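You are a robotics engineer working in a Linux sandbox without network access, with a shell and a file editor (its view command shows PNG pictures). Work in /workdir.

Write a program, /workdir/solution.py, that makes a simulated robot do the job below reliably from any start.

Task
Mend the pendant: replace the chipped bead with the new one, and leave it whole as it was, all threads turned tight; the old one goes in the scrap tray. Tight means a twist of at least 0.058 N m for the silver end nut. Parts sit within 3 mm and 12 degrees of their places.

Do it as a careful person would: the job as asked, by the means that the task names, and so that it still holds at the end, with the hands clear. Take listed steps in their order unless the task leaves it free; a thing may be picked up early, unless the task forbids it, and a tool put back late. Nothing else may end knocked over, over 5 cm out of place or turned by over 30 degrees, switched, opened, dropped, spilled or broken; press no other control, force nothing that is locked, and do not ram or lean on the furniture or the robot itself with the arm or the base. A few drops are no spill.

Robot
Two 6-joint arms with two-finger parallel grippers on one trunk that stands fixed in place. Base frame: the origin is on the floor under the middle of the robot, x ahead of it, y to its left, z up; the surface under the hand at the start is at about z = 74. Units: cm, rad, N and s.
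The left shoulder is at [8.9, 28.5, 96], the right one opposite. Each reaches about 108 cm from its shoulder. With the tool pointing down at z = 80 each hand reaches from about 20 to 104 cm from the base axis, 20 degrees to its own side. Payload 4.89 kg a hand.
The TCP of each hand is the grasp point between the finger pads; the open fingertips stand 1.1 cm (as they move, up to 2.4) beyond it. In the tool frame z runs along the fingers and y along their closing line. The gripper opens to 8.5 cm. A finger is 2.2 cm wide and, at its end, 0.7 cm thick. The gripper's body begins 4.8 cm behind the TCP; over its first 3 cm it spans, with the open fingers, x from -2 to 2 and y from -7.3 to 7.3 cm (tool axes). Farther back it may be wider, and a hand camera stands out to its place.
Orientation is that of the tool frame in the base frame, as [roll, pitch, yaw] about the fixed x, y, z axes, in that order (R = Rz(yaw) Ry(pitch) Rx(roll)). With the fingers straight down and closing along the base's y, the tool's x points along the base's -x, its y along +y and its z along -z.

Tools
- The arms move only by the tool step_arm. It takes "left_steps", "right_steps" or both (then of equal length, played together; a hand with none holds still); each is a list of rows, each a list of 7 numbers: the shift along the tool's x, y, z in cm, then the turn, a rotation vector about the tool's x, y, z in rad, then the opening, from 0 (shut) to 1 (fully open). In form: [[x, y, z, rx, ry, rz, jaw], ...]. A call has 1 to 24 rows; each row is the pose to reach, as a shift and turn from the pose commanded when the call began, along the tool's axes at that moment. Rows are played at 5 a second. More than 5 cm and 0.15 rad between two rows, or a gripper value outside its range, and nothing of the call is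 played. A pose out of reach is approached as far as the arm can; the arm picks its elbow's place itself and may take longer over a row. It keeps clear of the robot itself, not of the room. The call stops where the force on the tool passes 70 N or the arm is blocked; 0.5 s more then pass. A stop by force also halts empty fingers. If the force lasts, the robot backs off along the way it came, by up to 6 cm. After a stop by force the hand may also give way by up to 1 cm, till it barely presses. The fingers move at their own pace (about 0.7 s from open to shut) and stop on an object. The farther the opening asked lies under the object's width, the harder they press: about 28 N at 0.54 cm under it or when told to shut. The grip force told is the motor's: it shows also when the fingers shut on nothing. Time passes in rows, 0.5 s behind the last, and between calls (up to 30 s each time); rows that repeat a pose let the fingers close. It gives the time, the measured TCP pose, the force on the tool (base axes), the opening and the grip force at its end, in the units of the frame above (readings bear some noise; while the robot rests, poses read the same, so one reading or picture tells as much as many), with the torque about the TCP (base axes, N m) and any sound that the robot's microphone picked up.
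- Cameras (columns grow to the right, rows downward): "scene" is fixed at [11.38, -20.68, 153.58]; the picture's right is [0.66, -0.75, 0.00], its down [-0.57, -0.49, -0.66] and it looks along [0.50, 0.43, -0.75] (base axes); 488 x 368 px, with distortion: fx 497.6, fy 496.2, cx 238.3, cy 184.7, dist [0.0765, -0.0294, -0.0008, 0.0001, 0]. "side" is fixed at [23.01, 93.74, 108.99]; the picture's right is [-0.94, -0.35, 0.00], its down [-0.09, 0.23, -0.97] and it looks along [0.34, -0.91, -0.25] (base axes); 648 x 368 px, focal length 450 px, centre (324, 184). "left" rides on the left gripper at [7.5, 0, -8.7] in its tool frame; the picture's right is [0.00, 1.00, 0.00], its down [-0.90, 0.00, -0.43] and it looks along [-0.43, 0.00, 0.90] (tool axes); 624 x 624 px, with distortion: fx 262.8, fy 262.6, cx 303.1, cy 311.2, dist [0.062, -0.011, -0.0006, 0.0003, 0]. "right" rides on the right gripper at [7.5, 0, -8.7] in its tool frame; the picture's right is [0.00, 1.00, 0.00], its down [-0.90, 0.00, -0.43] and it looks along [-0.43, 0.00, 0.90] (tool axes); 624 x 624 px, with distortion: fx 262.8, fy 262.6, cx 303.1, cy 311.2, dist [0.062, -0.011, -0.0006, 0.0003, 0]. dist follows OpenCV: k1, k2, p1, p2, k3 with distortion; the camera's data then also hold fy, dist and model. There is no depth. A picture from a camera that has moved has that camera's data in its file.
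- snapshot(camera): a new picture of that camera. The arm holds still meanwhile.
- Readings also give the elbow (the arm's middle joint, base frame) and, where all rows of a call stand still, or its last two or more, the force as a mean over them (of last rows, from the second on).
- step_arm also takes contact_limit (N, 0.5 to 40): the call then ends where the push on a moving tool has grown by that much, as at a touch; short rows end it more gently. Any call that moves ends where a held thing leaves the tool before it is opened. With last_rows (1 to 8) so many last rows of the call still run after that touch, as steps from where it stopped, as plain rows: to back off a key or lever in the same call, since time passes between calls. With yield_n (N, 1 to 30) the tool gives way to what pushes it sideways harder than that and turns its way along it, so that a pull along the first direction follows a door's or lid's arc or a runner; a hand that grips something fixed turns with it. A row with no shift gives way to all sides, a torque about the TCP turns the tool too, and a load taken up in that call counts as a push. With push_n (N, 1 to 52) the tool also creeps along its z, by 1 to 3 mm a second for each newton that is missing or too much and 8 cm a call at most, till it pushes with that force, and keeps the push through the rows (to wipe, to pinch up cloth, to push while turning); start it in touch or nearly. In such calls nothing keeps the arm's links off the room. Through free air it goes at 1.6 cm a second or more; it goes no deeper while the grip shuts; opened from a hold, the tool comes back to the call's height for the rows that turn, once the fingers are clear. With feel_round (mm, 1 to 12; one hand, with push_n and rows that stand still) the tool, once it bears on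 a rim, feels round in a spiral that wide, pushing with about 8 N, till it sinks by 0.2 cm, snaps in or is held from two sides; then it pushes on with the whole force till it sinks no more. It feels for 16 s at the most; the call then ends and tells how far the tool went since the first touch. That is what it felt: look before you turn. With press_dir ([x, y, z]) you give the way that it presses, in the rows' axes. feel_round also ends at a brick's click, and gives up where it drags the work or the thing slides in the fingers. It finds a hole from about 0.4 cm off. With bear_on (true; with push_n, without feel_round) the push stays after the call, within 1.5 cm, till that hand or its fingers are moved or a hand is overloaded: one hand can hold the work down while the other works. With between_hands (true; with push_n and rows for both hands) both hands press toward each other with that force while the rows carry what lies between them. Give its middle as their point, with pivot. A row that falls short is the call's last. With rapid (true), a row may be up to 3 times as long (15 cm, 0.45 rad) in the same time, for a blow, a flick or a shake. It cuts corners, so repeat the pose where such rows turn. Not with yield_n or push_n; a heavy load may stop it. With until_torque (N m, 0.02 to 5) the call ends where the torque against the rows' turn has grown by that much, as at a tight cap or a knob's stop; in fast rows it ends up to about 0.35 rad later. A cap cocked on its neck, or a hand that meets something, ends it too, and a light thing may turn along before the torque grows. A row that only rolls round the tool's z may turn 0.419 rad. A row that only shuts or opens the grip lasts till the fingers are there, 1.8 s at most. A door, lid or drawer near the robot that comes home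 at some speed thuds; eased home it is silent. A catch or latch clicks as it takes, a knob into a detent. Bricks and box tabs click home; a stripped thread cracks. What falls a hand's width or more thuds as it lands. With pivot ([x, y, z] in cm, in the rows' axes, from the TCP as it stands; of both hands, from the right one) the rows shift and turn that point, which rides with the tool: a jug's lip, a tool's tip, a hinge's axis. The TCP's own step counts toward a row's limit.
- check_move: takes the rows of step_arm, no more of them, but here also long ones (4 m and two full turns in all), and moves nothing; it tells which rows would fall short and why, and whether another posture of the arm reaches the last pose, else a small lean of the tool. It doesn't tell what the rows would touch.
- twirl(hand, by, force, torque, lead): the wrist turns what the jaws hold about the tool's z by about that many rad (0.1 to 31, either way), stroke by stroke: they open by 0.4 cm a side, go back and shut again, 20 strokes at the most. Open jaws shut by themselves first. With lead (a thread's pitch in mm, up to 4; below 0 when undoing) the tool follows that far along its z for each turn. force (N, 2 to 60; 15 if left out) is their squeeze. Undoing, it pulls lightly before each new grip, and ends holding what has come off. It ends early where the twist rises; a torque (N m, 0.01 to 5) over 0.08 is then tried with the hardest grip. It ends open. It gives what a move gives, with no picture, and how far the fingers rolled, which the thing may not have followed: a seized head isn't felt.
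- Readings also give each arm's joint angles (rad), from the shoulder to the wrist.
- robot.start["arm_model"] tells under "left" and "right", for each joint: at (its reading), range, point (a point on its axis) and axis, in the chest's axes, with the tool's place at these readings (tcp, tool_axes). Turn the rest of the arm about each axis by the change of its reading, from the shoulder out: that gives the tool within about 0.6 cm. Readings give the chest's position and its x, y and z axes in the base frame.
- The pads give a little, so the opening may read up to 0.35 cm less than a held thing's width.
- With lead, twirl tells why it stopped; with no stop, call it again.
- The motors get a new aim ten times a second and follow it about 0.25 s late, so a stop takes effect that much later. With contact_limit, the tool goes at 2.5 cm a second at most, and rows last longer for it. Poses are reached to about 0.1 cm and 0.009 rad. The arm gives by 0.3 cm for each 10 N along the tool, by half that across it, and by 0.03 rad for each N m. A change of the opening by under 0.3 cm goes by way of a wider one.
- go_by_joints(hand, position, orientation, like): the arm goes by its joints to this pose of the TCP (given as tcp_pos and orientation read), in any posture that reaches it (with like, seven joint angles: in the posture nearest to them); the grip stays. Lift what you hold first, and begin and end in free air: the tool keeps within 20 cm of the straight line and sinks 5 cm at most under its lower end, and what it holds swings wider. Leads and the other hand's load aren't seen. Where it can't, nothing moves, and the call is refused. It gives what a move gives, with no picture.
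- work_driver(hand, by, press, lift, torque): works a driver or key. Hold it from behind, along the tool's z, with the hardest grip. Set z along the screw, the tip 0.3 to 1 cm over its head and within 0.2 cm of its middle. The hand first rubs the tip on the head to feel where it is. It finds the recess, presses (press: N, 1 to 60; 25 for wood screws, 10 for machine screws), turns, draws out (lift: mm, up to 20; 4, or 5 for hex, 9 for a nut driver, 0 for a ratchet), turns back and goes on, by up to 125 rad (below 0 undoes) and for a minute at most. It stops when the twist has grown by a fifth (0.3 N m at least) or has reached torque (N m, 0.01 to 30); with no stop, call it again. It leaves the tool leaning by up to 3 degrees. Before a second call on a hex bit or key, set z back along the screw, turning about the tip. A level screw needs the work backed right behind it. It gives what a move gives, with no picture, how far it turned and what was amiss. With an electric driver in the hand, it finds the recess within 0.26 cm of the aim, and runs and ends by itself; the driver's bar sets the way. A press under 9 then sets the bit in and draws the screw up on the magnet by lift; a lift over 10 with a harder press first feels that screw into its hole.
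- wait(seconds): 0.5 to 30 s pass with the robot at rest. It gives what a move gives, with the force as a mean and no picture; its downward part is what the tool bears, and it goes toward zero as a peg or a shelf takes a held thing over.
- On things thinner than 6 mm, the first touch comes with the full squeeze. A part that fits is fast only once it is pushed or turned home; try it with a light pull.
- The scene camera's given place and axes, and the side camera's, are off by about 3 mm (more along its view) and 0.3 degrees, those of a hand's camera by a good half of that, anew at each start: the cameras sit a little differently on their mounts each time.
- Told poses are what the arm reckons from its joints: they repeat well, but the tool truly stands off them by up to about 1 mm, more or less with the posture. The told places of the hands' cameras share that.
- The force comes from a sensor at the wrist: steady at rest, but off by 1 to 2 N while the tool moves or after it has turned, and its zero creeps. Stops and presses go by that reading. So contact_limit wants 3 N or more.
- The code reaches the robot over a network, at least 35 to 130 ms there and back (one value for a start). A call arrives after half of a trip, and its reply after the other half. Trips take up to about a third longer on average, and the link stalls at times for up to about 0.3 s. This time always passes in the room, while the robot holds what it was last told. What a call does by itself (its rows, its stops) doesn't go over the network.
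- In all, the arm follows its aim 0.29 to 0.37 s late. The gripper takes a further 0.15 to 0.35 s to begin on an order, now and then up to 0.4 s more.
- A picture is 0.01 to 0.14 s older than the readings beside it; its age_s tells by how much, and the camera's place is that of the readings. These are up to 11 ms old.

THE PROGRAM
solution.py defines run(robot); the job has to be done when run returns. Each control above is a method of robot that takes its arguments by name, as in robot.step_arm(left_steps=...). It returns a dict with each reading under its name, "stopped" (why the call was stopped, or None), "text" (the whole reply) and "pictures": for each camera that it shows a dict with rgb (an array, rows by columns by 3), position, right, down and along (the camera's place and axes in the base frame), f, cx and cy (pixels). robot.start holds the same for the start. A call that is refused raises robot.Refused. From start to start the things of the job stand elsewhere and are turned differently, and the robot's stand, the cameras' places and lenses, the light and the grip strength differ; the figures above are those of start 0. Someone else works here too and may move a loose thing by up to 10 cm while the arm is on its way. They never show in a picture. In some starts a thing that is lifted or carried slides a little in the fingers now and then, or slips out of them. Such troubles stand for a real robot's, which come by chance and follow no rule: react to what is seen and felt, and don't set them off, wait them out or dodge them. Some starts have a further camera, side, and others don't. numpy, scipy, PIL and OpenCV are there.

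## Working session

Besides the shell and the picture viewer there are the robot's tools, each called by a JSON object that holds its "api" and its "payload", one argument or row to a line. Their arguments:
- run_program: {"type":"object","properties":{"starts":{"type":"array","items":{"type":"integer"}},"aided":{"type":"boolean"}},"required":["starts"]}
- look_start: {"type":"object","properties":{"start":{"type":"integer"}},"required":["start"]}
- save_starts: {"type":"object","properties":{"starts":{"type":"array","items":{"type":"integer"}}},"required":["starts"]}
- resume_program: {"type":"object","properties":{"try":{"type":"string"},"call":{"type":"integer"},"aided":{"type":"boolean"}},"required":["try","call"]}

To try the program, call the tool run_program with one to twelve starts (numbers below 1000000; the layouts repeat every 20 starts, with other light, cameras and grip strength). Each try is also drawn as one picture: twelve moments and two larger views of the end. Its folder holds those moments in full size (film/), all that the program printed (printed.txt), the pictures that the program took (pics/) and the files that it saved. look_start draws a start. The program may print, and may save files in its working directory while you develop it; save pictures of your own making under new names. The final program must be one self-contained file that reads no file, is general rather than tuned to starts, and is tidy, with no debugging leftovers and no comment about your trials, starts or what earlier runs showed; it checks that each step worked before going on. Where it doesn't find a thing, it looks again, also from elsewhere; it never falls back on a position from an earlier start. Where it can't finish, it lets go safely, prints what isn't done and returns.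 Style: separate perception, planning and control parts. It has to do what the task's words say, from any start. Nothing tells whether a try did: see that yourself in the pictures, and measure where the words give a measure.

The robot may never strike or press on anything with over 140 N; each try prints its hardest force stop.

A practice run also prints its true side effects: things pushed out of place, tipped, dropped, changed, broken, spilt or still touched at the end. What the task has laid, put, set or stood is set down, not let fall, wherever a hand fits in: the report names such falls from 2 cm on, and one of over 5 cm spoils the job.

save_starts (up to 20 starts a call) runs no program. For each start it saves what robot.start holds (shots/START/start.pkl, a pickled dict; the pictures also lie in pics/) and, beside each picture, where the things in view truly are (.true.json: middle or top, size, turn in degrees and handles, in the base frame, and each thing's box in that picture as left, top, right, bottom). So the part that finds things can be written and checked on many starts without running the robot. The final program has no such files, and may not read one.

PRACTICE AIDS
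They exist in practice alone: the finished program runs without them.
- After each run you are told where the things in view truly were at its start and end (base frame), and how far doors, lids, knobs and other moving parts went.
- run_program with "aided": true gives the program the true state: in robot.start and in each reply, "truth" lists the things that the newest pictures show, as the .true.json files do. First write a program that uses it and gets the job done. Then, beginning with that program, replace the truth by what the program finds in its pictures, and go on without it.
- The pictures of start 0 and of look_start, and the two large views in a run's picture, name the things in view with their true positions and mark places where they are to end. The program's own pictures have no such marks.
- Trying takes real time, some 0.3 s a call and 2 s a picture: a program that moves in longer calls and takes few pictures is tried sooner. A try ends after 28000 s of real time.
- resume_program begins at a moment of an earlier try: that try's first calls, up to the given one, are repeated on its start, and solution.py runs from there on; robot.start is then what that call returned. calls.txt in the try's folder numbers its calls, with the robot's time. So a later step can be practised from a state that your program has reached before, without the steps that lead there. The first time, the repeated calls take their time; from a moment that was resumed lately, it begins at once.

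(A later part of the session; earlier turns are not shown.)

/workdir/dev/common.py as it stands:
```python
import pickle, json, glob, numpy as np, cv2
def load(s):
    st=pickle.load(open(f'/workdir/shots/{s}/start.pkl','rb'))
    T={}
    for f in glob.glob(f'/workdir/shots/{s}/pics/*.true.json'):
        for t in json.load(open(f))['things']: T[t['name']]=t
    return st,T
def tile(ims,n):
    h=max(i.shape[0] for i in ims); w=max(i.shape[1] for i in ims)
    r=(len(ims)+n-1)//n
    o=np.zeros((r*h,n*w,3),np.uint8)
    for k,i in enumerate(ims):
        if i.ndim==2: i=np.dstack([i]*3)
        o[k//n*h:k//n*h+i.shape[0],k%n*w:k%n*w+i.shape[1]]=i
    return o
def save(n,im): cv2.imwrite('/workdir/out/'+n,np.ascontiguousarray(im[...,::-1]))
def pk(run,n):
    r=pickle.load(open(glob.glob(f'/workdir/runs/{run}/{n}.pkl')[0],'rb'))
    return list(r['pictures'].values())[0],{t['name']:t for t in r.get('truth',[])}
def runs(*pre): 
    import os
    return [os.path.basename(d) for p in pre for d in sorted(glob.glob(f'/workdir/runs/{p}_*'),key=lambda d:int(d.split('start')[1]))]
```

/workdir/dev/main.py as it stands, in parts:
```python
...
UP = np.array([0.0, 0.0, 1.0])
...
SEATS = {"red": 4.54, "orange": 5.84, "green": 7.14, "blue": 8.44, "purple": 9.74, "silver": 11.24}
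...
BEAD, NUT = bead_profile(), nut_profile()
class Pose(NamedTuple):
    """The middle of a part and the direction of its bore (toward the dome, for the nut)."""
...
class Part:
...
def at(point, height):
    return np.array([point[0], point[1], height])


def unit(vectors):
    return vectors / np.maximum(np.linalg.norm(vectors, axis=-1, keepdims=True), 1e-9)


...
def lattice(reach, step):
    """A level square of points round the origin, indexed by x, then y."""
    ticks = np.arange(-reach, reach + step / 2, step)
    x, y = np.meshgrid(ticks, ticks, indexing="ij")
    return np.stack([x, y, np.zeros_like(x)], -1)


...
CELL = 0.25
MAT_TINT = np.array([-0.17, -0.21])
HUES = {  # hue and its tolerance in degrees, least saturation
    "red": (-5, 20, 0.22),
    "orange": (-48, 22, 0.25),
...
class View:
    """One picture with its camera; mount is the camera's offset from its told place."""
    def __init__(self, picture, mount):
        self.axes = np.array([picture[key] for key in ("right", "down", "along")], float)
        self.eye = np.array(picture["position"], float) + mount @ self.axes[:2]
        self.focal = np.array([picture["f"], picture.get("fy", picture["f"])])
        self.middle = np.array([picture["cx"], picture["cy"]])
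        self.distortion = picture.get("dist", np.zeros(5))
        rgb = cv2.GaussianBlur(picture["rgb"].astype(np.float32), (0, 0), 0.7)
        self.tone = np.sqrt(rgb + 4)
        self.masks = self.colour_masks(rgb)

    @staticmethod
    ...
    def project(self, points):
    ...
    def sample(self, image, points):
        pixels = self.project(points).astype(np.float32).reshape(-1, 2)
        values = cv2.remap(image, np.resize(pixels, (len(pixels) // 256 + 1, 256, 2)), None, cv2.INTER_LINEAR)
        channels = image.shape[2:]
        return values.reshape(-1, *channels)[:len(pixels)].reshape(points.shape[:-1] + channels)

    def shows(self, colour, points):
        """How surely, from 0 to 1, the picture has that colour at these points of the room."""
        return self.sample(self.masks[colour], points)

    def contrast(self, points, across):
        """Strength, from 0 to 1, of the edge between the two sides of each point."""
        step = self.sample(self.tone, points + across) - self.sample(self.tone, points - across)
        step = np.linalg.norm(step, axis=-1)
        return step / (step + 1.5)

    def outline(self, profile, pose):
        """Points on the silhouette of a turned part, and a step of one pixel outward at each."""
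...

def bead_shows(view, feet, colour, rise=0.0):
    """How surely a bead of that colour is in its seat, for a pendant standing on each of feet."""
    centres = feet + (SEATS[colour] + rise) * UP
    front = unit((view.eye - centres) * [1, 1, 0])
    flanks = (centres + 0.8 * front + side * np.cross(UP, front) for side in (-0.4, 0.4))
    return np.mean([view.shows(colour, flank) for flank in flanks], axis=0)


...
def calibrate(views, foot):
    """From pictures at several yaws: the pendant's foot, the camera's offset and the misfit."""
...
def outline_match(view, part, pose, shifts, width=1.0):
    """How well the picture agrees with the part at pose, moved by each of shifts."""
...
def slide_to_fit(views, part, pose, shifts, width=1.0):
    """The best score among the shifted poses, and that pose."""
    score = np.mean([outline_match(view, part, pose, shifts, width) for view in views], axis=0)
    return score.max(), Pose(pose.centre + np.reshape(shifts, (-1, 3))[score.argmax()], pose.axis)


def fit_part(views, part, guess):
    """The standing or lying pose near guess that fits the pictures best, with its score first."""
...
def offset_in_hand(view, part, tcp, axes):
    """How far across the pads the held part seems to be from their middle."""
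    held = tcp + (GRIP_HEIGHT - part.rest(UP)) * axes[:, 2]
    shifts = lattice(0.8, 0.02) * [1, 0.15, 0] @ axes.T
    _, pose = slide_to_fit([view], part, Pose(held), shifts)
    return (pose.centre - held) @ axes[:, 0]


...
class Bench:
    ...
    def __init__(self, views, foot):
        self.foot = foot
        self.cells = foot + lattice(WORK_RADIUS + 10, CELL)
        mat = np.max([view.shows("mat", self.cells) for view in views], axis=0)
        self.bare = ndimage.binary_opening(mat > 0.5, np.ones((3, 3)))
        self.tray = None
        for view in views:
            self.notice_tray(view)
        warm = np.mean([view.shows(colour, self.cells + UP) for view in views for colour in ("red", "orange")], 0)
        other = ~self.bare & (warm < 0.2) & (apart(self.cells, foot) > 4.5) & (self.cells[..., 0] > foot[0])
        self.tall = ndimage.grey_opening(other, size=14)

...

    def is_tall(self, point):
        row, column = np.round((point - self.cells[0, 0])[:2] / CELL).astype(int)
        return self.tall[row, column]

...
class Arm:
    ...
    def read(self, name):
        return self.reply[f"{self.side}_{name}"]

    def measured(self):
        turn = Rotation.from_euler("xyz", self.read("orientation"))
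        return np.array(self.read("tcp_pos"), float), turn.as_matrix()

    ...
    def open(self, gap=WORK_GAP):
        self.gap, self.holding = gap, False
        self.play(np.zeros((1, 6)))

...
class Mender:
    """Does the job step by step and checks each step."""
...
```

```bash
        self.reply = self.robot.step_arm(**{f"{self.side}_steps": rows}, **limits)
        stop = self.reply["stopped"]
        if stop:
            self.place, self.axes = self.measured()
        else:
            # Drawing the reckoned pose toward the readings averages out the error that a stop leaves.
            self.advance(steps[-1])
            self.advance(0.3 * self.step_to(*self.measured()))
        if self.holding and ("left the tool" in str(stop) or not self.feels_part()):
            self.reply = self.robot.wait(seconds=1.5)
            self.holding = self.feels_part()
            if not self.holding:
                raise Slipped
        return stop

    def feels_part(self):
        return 1.1 < self.read("opening") < 2.4 and self.read("finger_force") > 3

    def move(self, place=None, yaw=None, lean=None, pace=3.0, **limits):
        """Goes straight to a pose, pace cm a row; returns whether a touch ended the move early."""
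        goal = np.r_[self.place if place is None else place,
                     self.yaw if yaw is None else yaw, self.lean if lean is None else lean]
        for _ in range(10):
            start = np.r_[self.place, self.yaw, self.lean]
            way = goal - start
            count = int(max(np.linalg.norm(way[:3]) / pace, np.linalg.norm(way[3:]) / 0.12)) + 1
            poses = np.linspace(start, goal, count + 1)[1:25]
            stop = self.play([self.step_to(pose[:3], tool_axes(*pose[3:])) for pose in poses], **limits)
            if not stop and count == len(poses):
                if np.linalg.norm(self.measured()[0] - goal[:3]) > 1.0:
                    break
                return False
            if stop and "left the tool" not in stop:
                if not limits:
                    break
                return True
        self.place, self.axes = self.measured()
        raise Stuck("the arm did not get to where it was sent")

    def feel(self, place, pace=0.15):
        """Creeps toward a place until it touches something; returns whether it did."""
        return self.move(place, pace=pace, contact_limit=TOUCH)

    def open(self, gap=WORK_GAP):
        self.gap, self.holding = gap, False
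        self.play(np.zeros((1, 6)))

    def close(self, gap=0.0):
        """Squeezes a part, the more lightly the wider the gap asked for."""
        self.gap = gap
        self.play(np.zeros((1, 6)))
        self.holding = True
        self.play(np.zeros((1, 6)))

    def roll_to(self, wrist):
        """Rolls the hand till its last joint reads wrist; a held nut is followed along its thread."""
        angle = self.wrist - wrist
        stroke = [0, 0, self.holding * PITCH * angle / (2 * np.pi), 0, 0, angle]
        self.play(np.linspace(np.zeros(6), stroke, int(abs(angle) / 0.41) + 2)[1:])

    def twirl(self, angle, **limits):
        """Turns the nut in short strokes with a hard grip; returns the robot's report."""
        self.reply = self.robot.twirl(hand=self.side, by=angle, lead=float(np.sign(angle)) * 10 * PITCH, **limits)
        self.place, self.axes = self.measured()
        self.open(STROKE_GAP) if False else None
        return self.reply["text"]


class Mender:
    """Does the job step by step and checks each step."""

    def __init__(self, robot):
        self.robot = robot
        self.arm = Arm(robot, "left")
        self.mount = np.zeros(2)
        self.foot = self.bench = None
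        self.lookouts, self.first_views = [], []
        self.nut = Part("end nut", "silver", NUT)
        self.purple = Part("purple bead", "purple", BEAD)
        self.chipped = Part("chipped bead", "blue", BEAD)
        self.new = Part("new bead", "blue", BEAD, on_rod=False)
        self.steps = [
            ("find the pendant, the tray and the new bead", self.get_bearings),
            ("take off the end nut", lambda: self.persist(self.park, self.nut)),
            ("take off the purple bead", lambda: self.persist(self.park, self.purple)),
            ("put the chipped bead in the scrap tray", lambda: self.persist(self.scrap, self.chipped)),
            ("thread the new bead", lambda: self.persist(self.thread, self.new)),
            ("thread the purple bead", lambda: self.persist(self.thread, self.purple)),
            ("screw the end nut on tight", lambda: self.persist(self.screw_on, self.nut)),
        ]

    def persist(self, action, part):
        """Repeats an action on a part until it reports success, also after the part has slipped."""
        for _ in range(8):
            try:
                if action(part):
                    return
            except Slipped:
                print(f"The {part.name} is not in the fingers; looking for it.")
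                self.after_slip(part)
        raise Stuck(f"too many attempts with the {part.name}")

    # ---- getting about -----------------------------------------------------------------

    def loose_places(self, but=None):
        parts = (self.nut, self.purple, self.chipped, self.new)
        return [part.pose.centre for part in parts if part is not but and part.pose]

    def planner(self, part=None, place=None):
        return Planner(self.bench, self.loose_places(but=part), place)

    def rise(self, height=TRAVEL):
        if self.arm.place[2] < height - 0.2:
            self.arm.move(at(self.arm.place, height), pace=1.5 if self.arm.holding else 3.0)

    def go_over(self, point, yaw=0.0, lean=0.0):
        """Goes up and then across, over everything on the way."""
        arm = self.arm
        height = self.planner().lowest_pass(arm.place, point, (arm.yaw, yaw), TRAVEL)
        self.rise(height)
        arm.move(at(point, max(height, arm.place[2] - 0.2)), yaw, lean, pace=1.5 if arm.holding else 4.0)

    def lower(self, place):
        """Comes down to a place, watching for a touch wherever things may stand."""
        if self.arm.place[2] > max(place[2], TRAVEL) + 1:
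            self.arm.move(at(place, self.planner().lowest_pass(place, place, [self.arm.yaw] * 2, TRAVEL)))
        return self.arm.move(place, pace=0.5, contact_limit=TOUCH + 2)

    # ---- looking -----------------------------------------------------------------------

    def look(self):
        return View(self.robot.snapshot(camera="left")["pictures"]["left"], self.mount)

    def look_from(self, place, lean):
        self.rise(HIGH)
        self.arm.gap = FULL_GAP
        self.arm.move(at(place, HIGH), 0.0, lean, pace=4.5)
        self.arm.move(place)
        return self.look()

    def look_at_rod(self):
        self.go_over(self.foot)
        self.arm.move(at(self.foot, TRAVEL))
        return self.look()

    def add_lookout(self, place, lean):
        self.lookouts.append((place, lean))
        self.first_views.append(self.look_from(place, lean))

    def get_bearings(self):
        idle = Arm(self.robot, "right")
        idle.move(at(idle.place, HIGH + 8))
        idle.move([40, -48, HIGH + 8], pace=4.5)
        for x, y in ((33, 22), (33, 2), (33, 42), (36, -16), (45, 25), (45, 0)):
            self.add_lookout(np.array([x, y, HIGH - 8 if x < 40 else HIGH]), 0.5)
            self.foot = find_pendant(self.first_views) if len(self.first_views) > 1 else None
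            if self.foot is not None:
                break
        else:
            raise Stuck("the pendant is nowhere to be seen")
        for side in (18, -8):
            self.add_lookout(at(self.foot + [4, side, 0], HIGH), 0.0)
        self.bench = Bench(self.first_views, self.foot)
        self.aim_camera()
        self.new.pose = self.locate(self.new, self.likely_places(self.new, self.first_views))[0]

    def aim_camera(self):
        """Measures the pendant's place and the camera's offset together."""
        self.arm.gap = WORK_GAP
        for swing in (1.4, 1.1, 1.7):
            self.go_over(self.foot, -swing)
            views = []
            for yaw in (-swing, 0.0, swing):
                self.arm.move(at(self.foot, TRAVEL), yaw)
                views.append(self.look())
            self.foot, mount, misfit = calibrate(views, self.foot)
            if misfit < 0.15:
                self.mount = mount
                for view in self.first_views:
                    view.eye += mount @ view.axes[:2]
                return
        raise Stuck("the pictures of the pendant do not agree")

    def survey(self):
        """Takes the overview pictures anew and redraws the map."""
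        views = [self.look_from(*lookout) for lookout in self.lookouts]
        self.bench = Bench(views, self.foot)
        return views

    def likely_places(self, part, views):
        places = [place for place in spot_part(views, self.first_views, part, self.foot)
                  if not self.bench.is_tall(place)]
        if part is self.new and self.chipped.pose and self.bench.tray:
            twin = self.bench.tray.centre
        elif part is self.chipped and self.new.pose:
            twin = self.new.pose.centre
        else:
            return places[:4]
        return [place for place in places if apart(place, twin) > 1.5][:4]

    def examine(self, part, guess):
        """Looks closely from two sides; returns the part's pose and the pictures, or None."""
        self.go_over(guess, -1.0)
        self.arm.gap = WORK_GAP
        self.lower(at(guess, self.planner().lowest_pass(guess, guess, (-1.0, 1.0), guess[2] + 5.8)))
        views = [self.look()]
        self.arm.move(yaw=1.0)
        views.append(self.look())
        score, pose = fit_part(views, part, guess)
        return (pose, views) if score > LEAST_MATCH else None

    def locate(self, part, guesses):
        """Finds a loose part at one of the guesses, or else wherever new overviews suggest it."""
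        for attempt in range(3):
            for guess in self.likely_places(part, self.survey()) if attempt else guesses:
                found = self.examine(part, guess)
                if found:
                    return found
        raise Stuck(f"the {part.name} is nowhere to be seen")

    def after_slip(self, part):
        """Tells whether a lost part is on the rod; if not, its place is unknown."""
        near_rod = apart(self.arm.place, self.foot) < 3
        self.arm.open()
        part.pose, part.on_rod = None, False
        if not near_rod:
            return
        view = self.look_at_rod()
        if part is self.nut:
            self.arm.feel(at(self.foot, part.seat + 0.3), 0.3)
            self.arm.open(0.9)
            part.on_rod = self.arm.read("opening") > 1.2
            self.arm.open()
        else:
            part.on_rod = self.is_threaded(part, view)

    def is_threaded(self, bead, view):
        top = self.foot + (SEATS[bead.colour] + bead.rest(UP)) * UP
        return view.shows(bead.colour, top + lattice(0.5, 0.1)).mean() > 0.25

    # ---- taking and putting ------------------------------------------------------------

    def fetch(self, part, upright=True):
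        """Ends with the part in the hand; if upright, with its bore along the fingers."""
        if part.on_rod:
            self.take_off(part)
            return Pose(self.foot), Grip()
        for _ in range(8):
            part.pose, views = self.locate(part, [part.pose.centre] if part.pose else [])
            planner = self.planner(part, part.pose.centre)
            lying = part.pose.axis[2] < 0.5
            if upright and lying and planner.can_tip(part.pose.centre, tipping_grip(part.pose).yaw):
                self.stand_up(part, views)
                continue
            grip = planner.pick_grip(part, part.pose)
            if not self.pick(part, grip, views):
                continue
            if not upright or not (lying or grip.lean or grip.offset):
                return part.pose, grip
            self.put_down(part, planner.free_spot(), part.pose.axis, grip._replace(yaw=np.copysign(np.pi / 2, grip.yaw)))
        raise Stuck(f"the {part.name} cannot be picked up")

    def pick(self, part, grip, views):
        """Grips a loose part after a last look; returns whether it was still there and in reach."""
        arm = self.arm
        back = -4.0 * tool_axes(grip.yaw, grip.lean)[:, 2]
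        hover = grip_place(part, part.pose, grip) + back
        if grip.lean or abs(grip.yaw) > 1.0:
            self.go_over(hover, grip.yaw, grip.lean)
        else:
            arm.move(at(hover, arm.place[2]), grip.yaw)
        self.lower(hover)
        view = self.look()
        _, part.pose = slide_to_fit([view, *views], part, part.pose, lattice(0.2, 0.02))
        if slide_to_fit([view], part, part.pose, lattice(0.1, 0.02))[0] < LEAST_MATCH:
            return False
        place = grip_place(part, part.pose, grip)
        arm.move(place + 0.7 * back)
        if arm.feel(place, 0.3):
            arm.move(arm.place + 0.15 * UP)
            if arm.place[2] > place[2] + 0.9:
                return False
        arm.close()
        return True

    def put_down(self, part, spot, axis=UP, grip=Grip()):
        """Sets the held part on a surface by feel and lets go."""
        arm = self.arm
        pose = Pose(spot + part.rest(axis) * UP, axis)
        place = grip_place(part, pose, grip)
        self.go_over(place, grip.yaw, grip.lean)
        if not self.lower(place + 0.8 * UP):
            arm.feel(place - 0.7 * UP)
        if arm.place[2] > place[2] + 1.2:
            return False
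        self.release()
        part.pose = pose
        return True

    def release(self):
        self.arm.open()
        self.arm.move(self.arm.place - 4.0 * self.arm.axes[:, 2], pace=1.5)

    def stand_up(self, part, views):
        """Grips a lying part with the hand leaned one way and sets it down leaned the other way."""
        arm, grip = self.arm, tipping_grip(part.pose)
        if not self.pick(part, grip, views):
            return
        held = (part.pose.centre - arm.place) @ arm.axes
        lifted = part.pose.centre + 1.3 * UP
        for lean in np.linspace(grip.lean, -grip.lean, 3):
            arm.move(lifted - tool_axes(grip.yaw, lean) @ held, lean=lean, pace=0.5)
        arm.feel(arm.place - 1.5 * UP)
        arm.move(arm.place + 0.1 * UP)
        self.release()

    def park(self, part):
        pose, grip = self.fetch(part, upright=False)
        self.put_aside(part, pose.axis, grip)
        return True

    def put_aside(self, part, axis=UP, grip=Grip()):
        """Puts the held part on a spot of the mat that a fresh picture shows to be bare."""
        taken = self.loose_places(but=part)
        for _ in range(6):
            spot = Planner(self.bench, taken).free_spot()
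            self.go_over(spot)
            bare = self.look().shows("mat", spot + lattice(2.5, CELL)).mean() > 0.95
            if bare and self.put_down(part, spot, axis, grip._replace(yaw=0.0)):
                return
            taken.append(spot + UP)
        raise Stuck(f"there is no free place for the {part.name}")

    def go_to_tray(self):
        """Goes over the tray, following it if it has been moved."""
        for yaw in (0.0, 0.0, 0.9, -0.9, 1.8, -1.8):
            expected = self.bench.tray.centre if self.bench.tray else self.foot
            self.go_over(expected, yaw)
            tray = find_tray(self.look(), self.foot)
            self.bench.tray = tray or self.bench.tray
            if tray and apart(tray.centre, expected) < 2:
                return tray
        raise Stuck("the scrap tray is nowhere to be seen")

    def scrap(self, bead):
        pose, grip = self.fetch(bead, upright=False)
        tray = self.go_to_tray()
        target = Pose(tray.centre + bead.rest(pose.axis) * UP, pose.axis)
        grips = [grip._replace(yaw=yaw) for yaw in np.linspace(-1.8, 1.8, 19)]
        if not self.put_down(bead, tray.centre, pose.axis, self.planner(bead).best_grip(bead, target, grips)):
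            self.put_aside(bead, pose.axis, grip)
            return False
        view = self.look()
        around = target.centre + 1.7 * np.array([level(turn) for turn in np.arange(0, 6.2, 0.3)])
        return (view.shows("blue", target.centre + lattice(0.8, 0.1)).mean() > 0.15
                and view.shows("red", around).mean() > 0.4)

    # ---- work on the rod ---------------------------------------------------------------

    def take_off(self, part):
        arm = self.arm
        self.go_over(self.foot)
        arm.gap = WORK_GAP
        self.lower(at(self.foot, part.seat))
        if part is self.nut:
            self.unscrew()
        else:
            arm.close()
        part.on_rod = False
        arm.move(at(self.foot, TRAVEL), pace=0.8)

    def stroke(self, direction, turned, gap=0.0):
        """One full swing of the wrist on a nut that is so many rad from tight; direction 1 tightens."""
        arm = self.arm
        arm.open(STROKE_GAP)
        arm.roll_to(direction * WRIST_SWING)
        arm.move(at(self.foot, self.nut.seat + PITCH * min(turned, THREAD_ANGLE) / (2 * np.pi)), lean=0.0)
        arm.close(gap)
        arm.roll_to(-direction * WRIST_SWING)

    def unscrew(self):
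        """Undoes the nut until a small lift brings it up without the pendant."""
        arm = self.arm
        arm.twirl(-1.5, force=60)
        for turned in np.arange(1.5, 2 * THREAD_ANGLE, 2 * WRIST_SWING):
            self.stroke(-1, turned)
            if turned + 2 * WRIST_SWING > THREAD_ANGLE + 2:
                down = arm.place
                arm.move(down + 0.9 * UP, pace=0.3)
                if pendant_stands(self.look(), self.foot):
                    return
                arm.feel(down)
        raise Stuck("the end nut does not come off")

    def bring_to_rod(self, part):
        """Fetches a part; returns the point over which the TCP has it on the rod's line, or None."""
        self.fetch(part)
        view = self.look_at_rod()
        if not pendant_stands(view, self.foot):
            raise Stuck("the pendant is not upright in its stand")
        offset = offset_in_hand(view, part, *self.arm.measured())
        if abs(offset) > (0.2 if part is self.nut else 0.35):
            self.put_aside(part)
            return None
        # A slide along the fingers looks the same as one across them, so only half is trusted.
        return self.foot - 0.5 * offset * self.arm.axes[:, 0]

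    def thread(self, bead):
        """Feels the bead onto the rod's tip and leads it down to its seat."""
        arm = self.arm
        if bead.on_rod:
            return True
        aim = self.bring_to_rod(bead)
        if aim is None:
            return False
        above = TABLE + SEATS["silver"] + GRIP_HEIGHT + 0.5
        for shift in ((0, 0), (0.17, 0), (-0.17, 0), (0, 0.17), (0, -0.17), (0.32, 0), (-0.32, 0)):
            line = aim + at(shift, 0)
            arm.move(at(line, above), pace=0.5)
            arm.feel(at(line, bead.seat - 0.5))
            if arm.place[2] < bead.seat + 1.0:
                arm.open()
                bead.pose, bead.on_rod = None, self.is_threaded(bead, self.look_at_rod())
                return bead.on_rod
            arm.move(at(line, above + 0.5), pace=0.5)
        self.put_aside(bead)
        return False

    def screw_on(self, nut):
        """Starts the nut, runs it down with a light grip and tightens it to the torque."""
        arm = self.arm
        if not nut.on_rod:
            if self.bring_to_rod(nut) is None:
                return False
            arm.roll_to(WRIST_SWING)
            arm.move(at(self.foot, nut.seat + 1.2), lean=0.0, pace=0.5)
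            arm.feel(at(self.foot, nut.seat - 0.3), 0.1)
            if arm.place[2] > nut.seat + 0.55:
                self.put_aside(nut)
                return False
            nut.pose, nut.on_rod = None, True
            arm.roll_to(-WRIST_SWING)
        for turned in np.arange(THREAD_ANGLE - 2 * WRIST_SWING, 2 * WRIST_SWING, -2 * WRIST_SWING):
            self.stroke(1, turned, gap=0.9)
        for _ in range(4):
            arm.open(STROKE_GAP)
            arm.move(at(self.foot, nut.seat), 0.0, 0.0)
            if "rose to the torque" in arm.twirl(8.0, force=45, torque=TIGHT_TORQUE):
                arm.open()
                return True
        arm.open()
        self.park(nut)
        return False

    def withdraw(self):
        """Sets down whatever is still in the hand and takes the hand clear."""
        arm = self.arm
        if arm.holding and not (apart(arm.place, self.foot) < 1 and arm.place[2] < TRAVEL - 2):
            spot = self.planner().free_spot()
            self.go_over(spot)
            self.lower(spot + TIP * UP)
        arm.open()
        self.rise(HIGH)


def run(robot):
    mender = Mender(robot)
    for index, (_, step) in enumerate(mender.steps):
        try:
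            step()
        except (Stuck, robot.Refused) as trouble:
            print(f"Stopped: {trouble}. Not done: {'; '.join(name for name, _ in mender.steps[index:])}.")
            break
    else:
        print("The pendant is mended and the chipped bead is in the scrap tray.")
    try:
        mender.withdraw()
    except (Stuck, Slipped, robot.Refused):
        print("The hand could not be taken clear.")
E
sed -i '/if False else None/d' main.py
cat > u1.py <<'E'
from common import *
from main import *
import time
ims=[]
for r in runs('012'):
    t0=time.time()
    V=[View(pk(r,n)[0],np.zeros(2)) for n in ('q0','q1','s1','s0')]; T=pk(r,'p0')[1]
    P=at(T['purple bead']['centre'],74); f=find_pendant(V[:2])
    f2,m,mis=calibrate([View(pk(r,n)[0],np.zeros(2)) for n in ('p0','p1','p2')],f)
    V=[View(pk(r,n)[0],m) for n in ('q0','q1','s1','s0')]
    B=Bench(V,f2); new=Part('n','blue',BEAD)
    c=[p for p in spot_part(V,V,new,f2) if not B.is_tall(p)]
    print(r,np.round(f-P,2)[:2],np.round(f2-P,2)[:2],m.round(2),round(mis,2),'tray',B.tray and (B.tray.centre-T['scrap tray']['centre'])[:2].round(1),'new',[np.round(p-T['new bead']['centre'],1).tolist() for p in c],[np.round([bead_shows(v,f2,k) for k in ('red','orange','green','purple')],1).tolist() for v in V[:2]],round(time.time()-t0,1))
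    t0=time.time(); pl=Planner(B,[],c[0]); s=pl.free_spot(); g=pl.pick_grip(new,Pose(at(c[0],74.65))); print('   ',(s-f2).round(1),np.round(g,2),pl.lowest_pass(c[0],c[0],(-1,1),80.5),pl.lowest_pass(f2,c[0],(0,-1),TRAVEL),round(time.time()-t0,1))
    h=B.heights([]); ims.append(cv2.applyColorMap(np.clip(np.sqrt(h)*60,0,255).astype(np.uint8),cv2.COLORMAP_TURBO)[100:380,:,::-1])
save('a.png',tile(ims,4))
E
python3 u1.py
```

```text
012_start20 [ 0.07 -0.11] [-0.05  0.05] [0.13 0.08] 0.02 tray [0.  0.2] new [[0.2, 0.3, 0.2]] [[0.4000000059604645, 1.0, 0.8999999761581421, 1.0], [0.699999988079071, 1.0, 0.8999999761581421, 1.0]] 2.7
    [-10.   2.   0.] [0. 0. 0.] 80.5 89.5 0.2
012_start21 [ 0.12 -0.12] [0.04 0.03] [0.05 0.06] 0.02 tray [-0.1  0.2] new [[0.1, -0.0, 0.2], [-4.1, 3.0, 3.9]] [[0.10000000149011612, 1.0, 1.0, 1.0], [0.5, 1.0, 1.0, 1.0]] 2.5
    [-10.   2.   0.] [-0.4 -0.2  0.5] 86.5 89.5 0.3
012_start23 [ 0.2  -0.15] [ 0.03 -0.04] [ 0.05 -0.05] 0.05 tray [-0.1  0.1] new [[0.0, -0.1, 0.2], [31.5, -22.6, 0.2]] [[0.10000000149011612, 1.0, 1.0, 1.0], [0.6000000238418579, 1.0, 1.0, 1.0]] 2.6
    [-10.   2.   0.] [ 0.8  0.  -0.5] 80.5 89.5 0.2
012_start25 [0.2 0.1] [0.01 0.04] [-0.04 -0.11] 0.02 tray [0.  0.1] new [[0.0, 0.1, 0.2]] [[0.10000000149011612, 1.0, 1.0, 1.0], [0.4000000059604645, 1.0, 1.0, 1.0]] 2.8
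    [-10.   2.   0.] [0. 0. 0.] 80.5 89.5 0.3
012_start28 [ 0.2  -0.15] [ 0.01 -0.06] [ 0.06 -0.03] 0.03 tray [-0.1  0.1] new [[0.1, -0.2, 0.2], [41.9, 18.0, 0.2], [40.4, 17.5, 1.2]] [[0.10000000149011612, 1.0, 1.0, 1.0], [0.800000011920929, 1.0, 1.0, 1.0]] 2.5
    [-10.   2.   0.] [0.8 0.  0. ] 85.0 89.5 0.3
012_start32 [-0.05  0.35] [-0.02  0.05] [-0.18 -0.06] 0.06 tray [-0.2 -0. ] new [[-0.2, 0.1, 0.2]] [[0.20000000298023224, 1.0, 1.0, 1.0], [0.5, 1.0, 1.0, 1.0]] 2.6
    [-10.   2.   0.] [0. 0. 0.] 80.5 89.5 0.2
012_start37 [0.1  0.05] [0.04 0.07] [0.08 0.02] 0.03 tray [-0.1  0.2] new [[0.1, 0.2, 0.2]] [[0.4000000059604645, 1.0, 1.0, 1.0], [0.5, 1.0, 1.0, 1.0]] 2.6
    [-10.   2.   0.] [-0.2  0.   0. ] 80.5 89.5 0.2
012_start38 [0.05 0.15] [0.01 0.06] [-0.12  0.01] 0.01 tray [0.1 0.2] new [[0.1, 0.1, 0.2]] [[0.4000000059604645, 1.0, 1.0, 1.0], [0.699999988079071, 1.0, 1.0, 1.0]] 2.8
    [-10.   2.   0.] [-0.2  0.   0. ] 80.5 89.5 0.2
```

View /workdir/out/a.png

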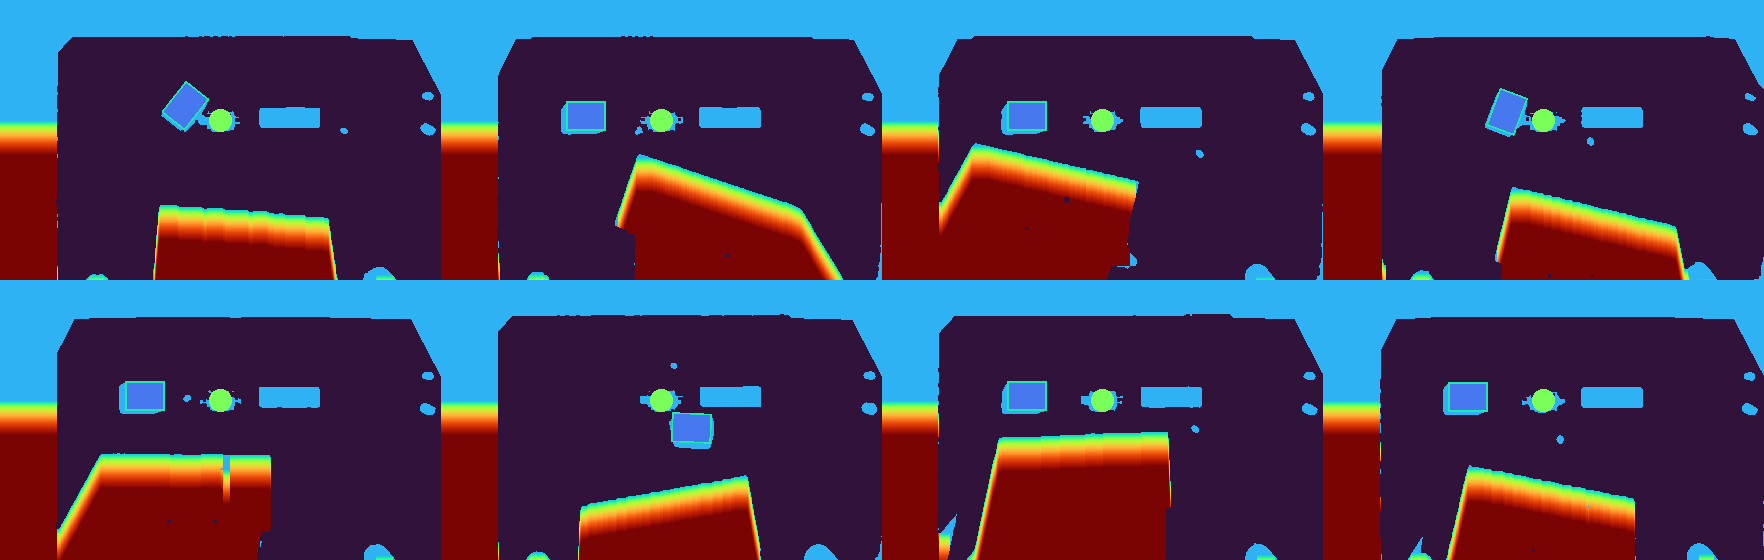

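```bash
cd /workdir/dev; cat > u2.py <<'E'
from common import *
from main import *
np.set_printoptions(precision=2,suppress=True,linewidth=200)
def tint(p):
    rgb=cv2.GaussianBlur(p['rgb'].astype(np.float32),(0,0),.7); logs=np.log(rgb+8); t=logs[...,::2]-logs[...,1:2]
    g=(t.sum(-1)<-.15)&(t[...,0]<.03)&(rgb[...,1]>60); return (t-np.median(t[g],0)+MAT_TINT).astype(np.float32)
D={}
def add(k,v,t,pts):
    x=np.median(v.sample(t,np.array(pts)).reshape(-1,2),0); D.setdefault(k,[]).append((np.degrees(np.arctan2(x[1],x[0])),np.hypot(*x)))
for r in runs('009','010','012'):
    for n in (['p0','q1','s0'] if r[:3]=='012' else ['p0','b0','h0']):
        try: p,T=pk(r,n)
        except Exception: continue
        v=View(p,np.zeros(2)); t=tint(p)
        if n[0] in 'pq':
            P=at(pk(r,'p0')[1]['purple bead']['centre'],74)
            for k in ('red','orange','green','purple'):
                c=P+SEATS[k]*UP; f=unit((v.eye-c)*[1,1,0]); add(k+n,v,t,[c+.8*f+s*np.cross(UP,f) for s in (-.4,0,.4)])
        if n[0] in 'bh' and 'new bead' in T: add('blue'+n,v,t,T['new bead']['centre']+lattice(.6,.1))
        if n[0] in 'qs':
            add('blue'+n,v,t,T['new bead']['centre']+lattice(.5,.1)); add('tray'+n,v,t,T['scrap tray']['centre']+lattice(2,.2)); add('board'+n,v,t,T['bead board']['centre']+lattice(1.5,.2))
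for k,x in D.items(): x=np.array(x); print(k,np.percentile(x[:,0],[0,50,100]).round(),np.percentile(x[:,1],[0,50,100]))
for r in runs('013'):
    T=pk(r,'p0')[1]; f,m,_=calibrate([View(pk(r,n)[0],np.zeros(2)) for n in ('p0','p1','p2')],at(T['purple bead']['centre'],74))
    V=lambda n:View(pk(r,n)[0],m)
    for nm,part in (('new bead',Part('','blue',BEAD)),('purple bead',Part('','purple',BEAD)),('silver end nut',Part('','silver',NUT))):
        try:
            c=np.array(pk(r,'f0'+nm[:3])[1][nm]['centre']); vs=[V('f0'+nm[:3]),V('f1'+nm[:3])]
        except Exception: continue
        s,p=fit_part(vs,part,c+[.3,-.4,0]); print(r,nm,round(s,2),p.centre-c,p.axis,[round(float(outline_match(v,part,p,np.zeros(3))[0]),2) for v in vs],'empty',round(fit_part(vs,part,c+[-3,0,0])[0],2))
        R=pickle.load(open(f'/workdir/runs/{r}/h{nm[:3]}.pkl','rb')); c=np.array(pk(r,'h'+nm[:3])[1][nm]['centre'])
        print('   hand',round(offset_in_hand(V('h'+nm[:3]),part,*R['tcp']),2),(c-R['tcp'][0])@R['tcp'][1])
    for n in ('lift','r5','rpur','rchi','onnew','hnew'):
        v=V(n); print('  ',n,np.array([bead_shows(v,f,k) for k in ('red','orange','green')]),np.array([bead_shows(v,f,k,-.9) for k in ('red','orange','green')]),np.array([v.shows(k,f+(SEATS[k]+.65)*UP+lattice(.5,.1)).mean() for k in ('blue','purple')]))
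E
python3 u2.py
```

```text
redp0 [-122.  -23.  -15.] [0.03 0.55 0.77]
orangep0 [-105.  -59.  -36.] [0.49 0.68 0.86]
greenp0 [-163. -138.  -75.] [0.2  0.63 0.8 ]
purplep0 [ 63.  71. 127.] [0.09 0.36 0.5 ]
blueb0 [-103.  108.  113.] [0.12 0.76 0.85]
blueh0 [ 59. 106. 109.] [0.36 0.58 0.84]
redq1 [-30. -26. -25.] [0.76 0.79 0.87]
orangeq1 [-68. -67. -65.] [1.02 1.07 1.21]
greenq1 [-149. -146. -141.] [0.89 0.96 1.03]
purpleq1 [62. 65. 69.] [0.41 0.46 0.5 ]
blueq1 [-158.  114.  116.] [0.06 0.72 0.8 ]
trayq1 [-10. -10.  -9.] [0.6  0.67 0.86]
boardq1 [-57. -56. -54.] [0.55 0.55 0.56]
blues0 [104. 110. 116.] [0.33 0.62 0.71]
trays0 [-14. -12.  -8.] [0.36 0.41 0.81]
boards0 [-55. -55. -55.] [0.55 0.56 0.56]
013_start20 new bead 0.56 [-0.05  0.    0.05] [0. 0. 1.] [0.57, 0.54] empty 0.07
   hand 0.1 [ 0.05 -0.09  1.76]
013_start20 purple bead 0.47 [-0.05  0.05  0.05] [0. 0. 1.] [0.52, 0.41] empty 0.06
   hand -0.0 [ 0.06 -0.07  1.84]
013_start20 silver end nut 0.38 [-0.1   0.4   0.03] [0. 0. 1.] [0.42, 0.35] empty 0.13
   hand -0.02 [-0.01 -0.06  1.7 ]
   lift [0.8  1.   0.81] [0.   0.33 0.  ] [0.   0.27]
   r5 [0.63 1.   0.56] [0.   0.32 0.  ] [0.   0.72]
   rpur [0.61 1.   0.54] [0.   0.31 0.  ] [0.72 0.  ]
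   rchi [0.54 1.   0.5 ] [0.   0.28 0.  ] [0. 0.]
   onnew [0.61 1.   0.57] [0.  0.3 0. ] [0.94 0.  ]
   hnew [0.64 1.   0.57] [0.  0.2 0. ] [0. 0.]
013_start21 new bead 0.58 [0.05 0.07 0.05] [0. 0. 1.] [0.6, 0.57] empty 0.09
   hand 0.12 [-0.04 -0.03  2.22]
013_start21 purple bead 0.3 [-0.02  0.    0.05] [0. 0. 1.] [0.56, 0.04] empty 0.03
   hand -0.74 [14.97  5.85 14.3 ]
   lift [0.7  1.   0.57] [0.   0.13 0.  ] [0.   0.43]
   r5 [0.65 0.99 0.64] [0.   0.26 0.  ] [0.01 0.68]
   rpur [0.69 1.   0.74] [0.   0.46 0.  ] [0.69 0.  ]
   rchi [0.59 1.   0.71] [0.   0.35 0.  ] [0. 0.]
   onnew [0.51 1.   0.57] [0.   0.39 0.  ] [0.86 0.  ]
   hnew [0.63 1.   0.73] [0.   0.45 0.  ] [0. 0.]
```

```bash
cd /workdir/dev; cat > vis.py <<'E'
import numpy as np, cv2
def draw(rgb,view,pts,c,h=40,z=4):
    u, v = np.clip(np.round(view.project(c)).astype(int),0,623)
    im = cv2.resize(np.pad(rgb, ((h, h), (h, h), (0, 0)))[v:v + 2 * h, u:u + 2 * h], None, fx=z, fy=z, interpolation=cv2.INTER_CUBIC)
    for P,col in zip(pts,((255,255,0),(255,0,0))):
        for q in view.project(P).reshape(-1, 2)[::2]:
            cv2.circle(im, tuple(np.round((q - [u - h, v - h] + .5) * z - .5).astype(int).tolist()), 1, col, -1)
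    return im
E
cat > u3.py <<'E'
from common import *
from main import *
from vis import *
r='013_start20';T=pk(r,'p0')[1]; f,m,_=calibrate([View(pk(r,n)[0],np.zeros(2)) for n in ('p0','p1','p2')],at(T['purple bead']['centre'],74))
part=Part('','silver',NUT); ims=[]
for n in ('putsil','f0sil','f1sil'):
    p,T=pk(r,n); c=np.array(T['silver end nut']['centre']); v=View(p,m)
    s,q=slide_to_fit([v],part,Pose(c),lattice(1,.03)); print(c,s,q.centre-c)
    ims.append(draw(p['rgb'],v,[v.outline(NUT,q)[0]],c))
save('a.png',tile(ims,3))
E
python3 u3.py
```

```text
[40.  20.  74.8] 0.40887108 [ 0.05 -0.01  0.  ]
[40.  20.  74.8] 0.4227211 [-0.04  0.35  0.  ]
[40.  20.  74.8] 0.42316037 [ 0.02 -0.01  0.  ]
```

View /workdir/out/a.png

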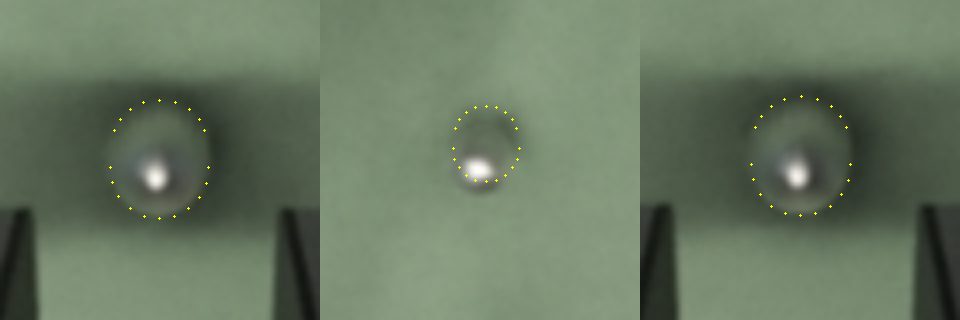

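```bash
cd /workdir/dev; cat > ed.py <<'E'
def edit(*pairs,f='/workdir/dev/main.py'):
    s=open(f).read()
    for a,b in zip(pairs[::2],pairs[1::2]):
        assert s.count(a)==1,(s.count(a),a)
        s=s.replace(a,b)
    open(f,'w').write(s)
def between(a,b,new,f='/workdir/dev/main.py'):
    s=open(f).read(); assert s.count(a)==1,(s.count(a),a); i=s.index(a); j=s.index(b,i+1); open(f,'w').write(s[:i]+new+s[j:])
E
python3 - <<'E'
from ed import *
between('    "red": (-5, 20','}','''    "red": (-16, 24, 0.22),
    "orange": (-64, 21, 0.25),
    "green": (-146, 25, 0.38),
    "blue": (110, 22, 0.25),
    "purple": (66, 20, 0.2),
''')
edit('''def bead_shows(view, feet, colour, rise=0.0):''','def bead_shows(view, feet, colour):','(SEATS[colour] + rise) * UP','(SEATS[colour] + 0.15) * UP',
'''        self.tone = np.sqrt(rgb + 4)
''','''        self.tone = np.sqrt(rgb + 4)
        self.matt = cv2.morphologyEx(self.tone, cv2.MORPH_OPEN, cv2.getStructuringElement(cv2.MORPH_ELLIPSE, (7, 7)))
''','self.sample(self.tone, points + across) - self.sample(self.tone, points - across)','self.sample(self.matt, points + across) - self.sample(self.matt, points - across)',
'''        self.bare = ndimage.binary_opening(mat > 0.5, np.ones((3, 3)))
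''','''        patches, _ = ndimage.label(~ndimage.binary_opening(mat > 0.5, np.ones((3, 3))))
        self.bare = (patches == 0) | (np.bincount(patches.ravel())[patches] * CELL ** 2 < 7)
''',
'''        other = ~self.bare & (warm < 0.2) &''','''        warm = ndimage.grey_opening(warm > 0.2, size=12)
        other = ~self.bare & ~warm &''',
'''    def is_tall(self, point):
''','''    def is_screened(self, point):
        """Whether a point is on or behind something tall, such as the leaflet with its printed beads."""
''','return self.tall[row, column]','return self.tall[:row, column].any()','self.bench.is_tall(place)','self.bench.is_screened(place)')
E
cat > tail.py <<'E'

# ---------------- development wrapper ----------------
import pickle, traceback, time, functools, builtins
np.set_printoptions(precision=2,suppress=True,linewidth=200)
LOG=open('log.txt','w',buffering=1); TR={}; ST=dict(n=0,depth=0,M=None,drops=0,stack=[])
def log(*a): builtins.print(' '*ST['depth'],*a,file=LOG)
def print(*a): log('PRINT',*a); builtins.print(*a)
NAMES={'end nut':'silver end nut'}
def upd(r):
    for t in r.get('truth',[]): TR[t['name']]=t
def tru(p):
    t=TR.get(NAMES.get(p.name,p.name)); return t and (t['centre'],t['tilt'],t['yaw'])
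def fmt(x):
    if isinstance(x,Part): return f'<{x.name} {tru(x) or ""}>'
    if isinstance(x,View): return 'V%d'%x.n
    if isinstance(x,(list,tuple)): return '('+' '.join(fmt(y) for y in x)+')'
    if isinstance(x,(float,np.floating)): return '%.2f'%x
    if isinstance(x,(Mender,Arm,Planner,Bench)): return ''
    if isinstance(x,str): return ' / '.join(l[:110] for l in x.split('\n') if not l.startswith(('left','right','chest','time')))
    return str(x)
def traced(f):
    @functools.wraps(f)
    def g(*a,**k):
        ST['depth']+=1; ST['stack'].append(f.__name__)
        try: r=f(*a,**k)
        except Exception as e: r='EXC '+repr(e); raise
        finally:
            ST['depth']-=1; ST['stack'].pop(); A=ST['M'].arm
            log('%.0f'%A.reply['time'],f.__name__,fmt(a),'->',fmt(r),'@',A.read('tcp_pos'),'op',A.read('opening'),A.read('finger_force'))
        return r
    return g
for _n in 'calibrate fit_part offset_in_hand pendant_stands'.split(): globals()[_n]=traced(globals()[_n])
for _n in 'likely_places after_slip is_threaded pick put_down stand_up park scrap take_off thread screw_on go_to_tray in_tray nut_is_seated'.split():
    if hasattr(Mender,_n): setattr(Mender,_n,traced(getattr(Mender,_n)))
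for _n in 'feel twirl'.split(): setattr(Arm,_n,traced(getattr(Arm,_n)))
def _look(self):
    r=self.robot.snapshot(camera='left'); upd(r); ST['n']+=1
    r.update(truth=list(TR.values()),tcp=self.arm.measured(),mount=self.mount,foot=self.foot,by=[f.name for f in traceback.extract_stack()[-4:-1]])
    pickle.dump(r,open('v%d.pkl'%ST['n'],'wb')); v=View(r['pictures']['left'],self.mount); v.n=ST['n']; return v
Mender.look=_look
_init=Mender.__init__
def _i(self,robot): _init(self,robot); ST['M']=self
Mender.__init__=_i
class Proxy:
    def __init__(s,r): s.r=r; s.rng=np.random.default_rng(SEED+int(r.start['pictures']['left']['rgb'].sum())); s.plan=None; s.src=None
    def __getattr__(s,n): return getattr(s.r,n)
    def step_arm(s,**k):
        A=ST['M'].arm; rows=k.get('left_steps')
        if rows and not A.holding: s.plan=None
        elif rows and DROP and ST['drops']<MAXDROP:
            if s.plan is None: s.plan=s.rng.uniform(1.5,20) if s.rng.random()<DROP else 1e9
            d=np.cumsum(np.linalg.norm(np.diff(np.r_[[[0,0,0]],np.array(rows)[:,:3]],axis=0),axis=1))
            if d[-1]>s.plan:
                i=int(np.argmax(d>s.plan)); ST['drops']+=1; s.plan=1e9; log('INJECT drop at',A.place+A.axes@rows[i][:3])
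                rows=(rows+[rows[-1]]*5)[:max(len(rows),min(24,i+5))]
                k['left_steps']=[r[:6]+[.33 if j>=i else r[6]] for j,r in enumerate(rows)]
                r=s.r.step_arm(**k); r2=s.r.step_arm(left_steps=[[0]*7]); r2['stopped']=r['stopped']; upd(r2); return r2
            s.plan-=d[-1]
        r=s.r.step_arm(**k); upd(r); t=fmt(r['text'])
        if t and 'as much as was asked' not in t or 'heard' in t: log('NOTE',r['time'],t,r['left_tcp_pos'],r['left_force'])
        elif t and 'feel' not in ST['stack']: log('TOUCH',r['time'],r['left_tcp_pos'],r['left_force'])
        return r
_run=run
def run(robot):
    try: _run(Proxy(robot))
    except Exception: log(traceback.format_exc()); builtins.print(traceback.format_exc()[-400:])
E
cat > mk.sh <<'E'
#!/bin/bash
cd /workdir/dev; (cat main.py; echo "DROP,MAXDROP,SEED=${1:-0},${2:-0},${3:-0}"; cat tail.py) > ../solution.py; python3 -m py_compile ../solution.py; rm -rf ../__pycache__; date
E
chmod +x mk.sh; ./mk.sh; python3 u3.py; sed -i 's/is_tall/is_screened/' u1.py; python3 u1.py | cut -c1-130 | grep 012
```

```text
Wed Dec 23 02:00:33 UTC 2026
[40.  20.  74.8] 0.37356687 [ 0.08 -0.01  0.  ]
[40.  20.  74.8] 0.3828961 [-0.1   0.32  0.  ]
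[40.  20.  74.8] 0.37608886 [ 0.05 -0.01  0.  ]
012_start20 [ 0.08 -0.03] [-0.05  0.05] [0.13 0.08] 0.01 tray [0.1 0.2] new [[0.1, 0.3, 0.2]] [[1.0, 1.0, 1.0, 1.0], [1.0, 1.0, 1.
012_start21 [-0.03 -0.03] [0.04 0.04] [0.05 0.05] 0.01 tray [-0.1  0.3] new [[0.1, -0.0, 0.2], [-4.6, 3.2, 3.9]] [[1.0, 1.0, 1.0, 
012_start23 [ 0.12 -0.2 ] [ 0.01 -0.04] [ 0.04 -0.04] 0.04 tray [-0.1  0.1] new [[0.0, -0.1, 0.2]] [[1.0, 1.0, 1.0, 1.0], [1.0, 1.
012_start25 [0.12 0.12] [0.02 0.04] [-0.04 -0.11] 0.01 tray [0.  0.2] new [[0.0, 0.1, 0.2]] [[1.0, 1.0, 1.0, 1.0], [1.0, 1.0, 1.0,
012_start28 [ 0.   -0.12] [-0.01 -0.06] [ 0.07 -0.02] 0.01 tray [-0.1 -0.1] new [[0.1, -0.2, 0.2]] [[1.0, 1.0, 1.0, 1.0], [1.0, 1.
012_start32 [0.   0.25] [-0.02  0.05] [-0.18 -0.05] 0.05 tray [-0.3 -0.1] new [[-0.2, 0.0, 0.2]] [[1.0, 1.0, 1.0, 1.0], [1.0, 1.0,
012_start37 [0.12 0.  ] [0.04 0.07] [0.08 0.03] 0.02 tray [-0.1  0.1] new [[0.1, 0.2, 0.2]] [[1.0, 1.0, 1.0, 1.0], [1.0, 1.0, 1.0,
012_start38 [0.12 0.2 ] [0.01 0.06] [-0.12  0.02] 0.02 tray [0.1 0.3] new [[0.1, 0.1, 0.2]] [[1.0, 1.0, 1.0, 1.0], [1.0, 1.0, 1.0,
```

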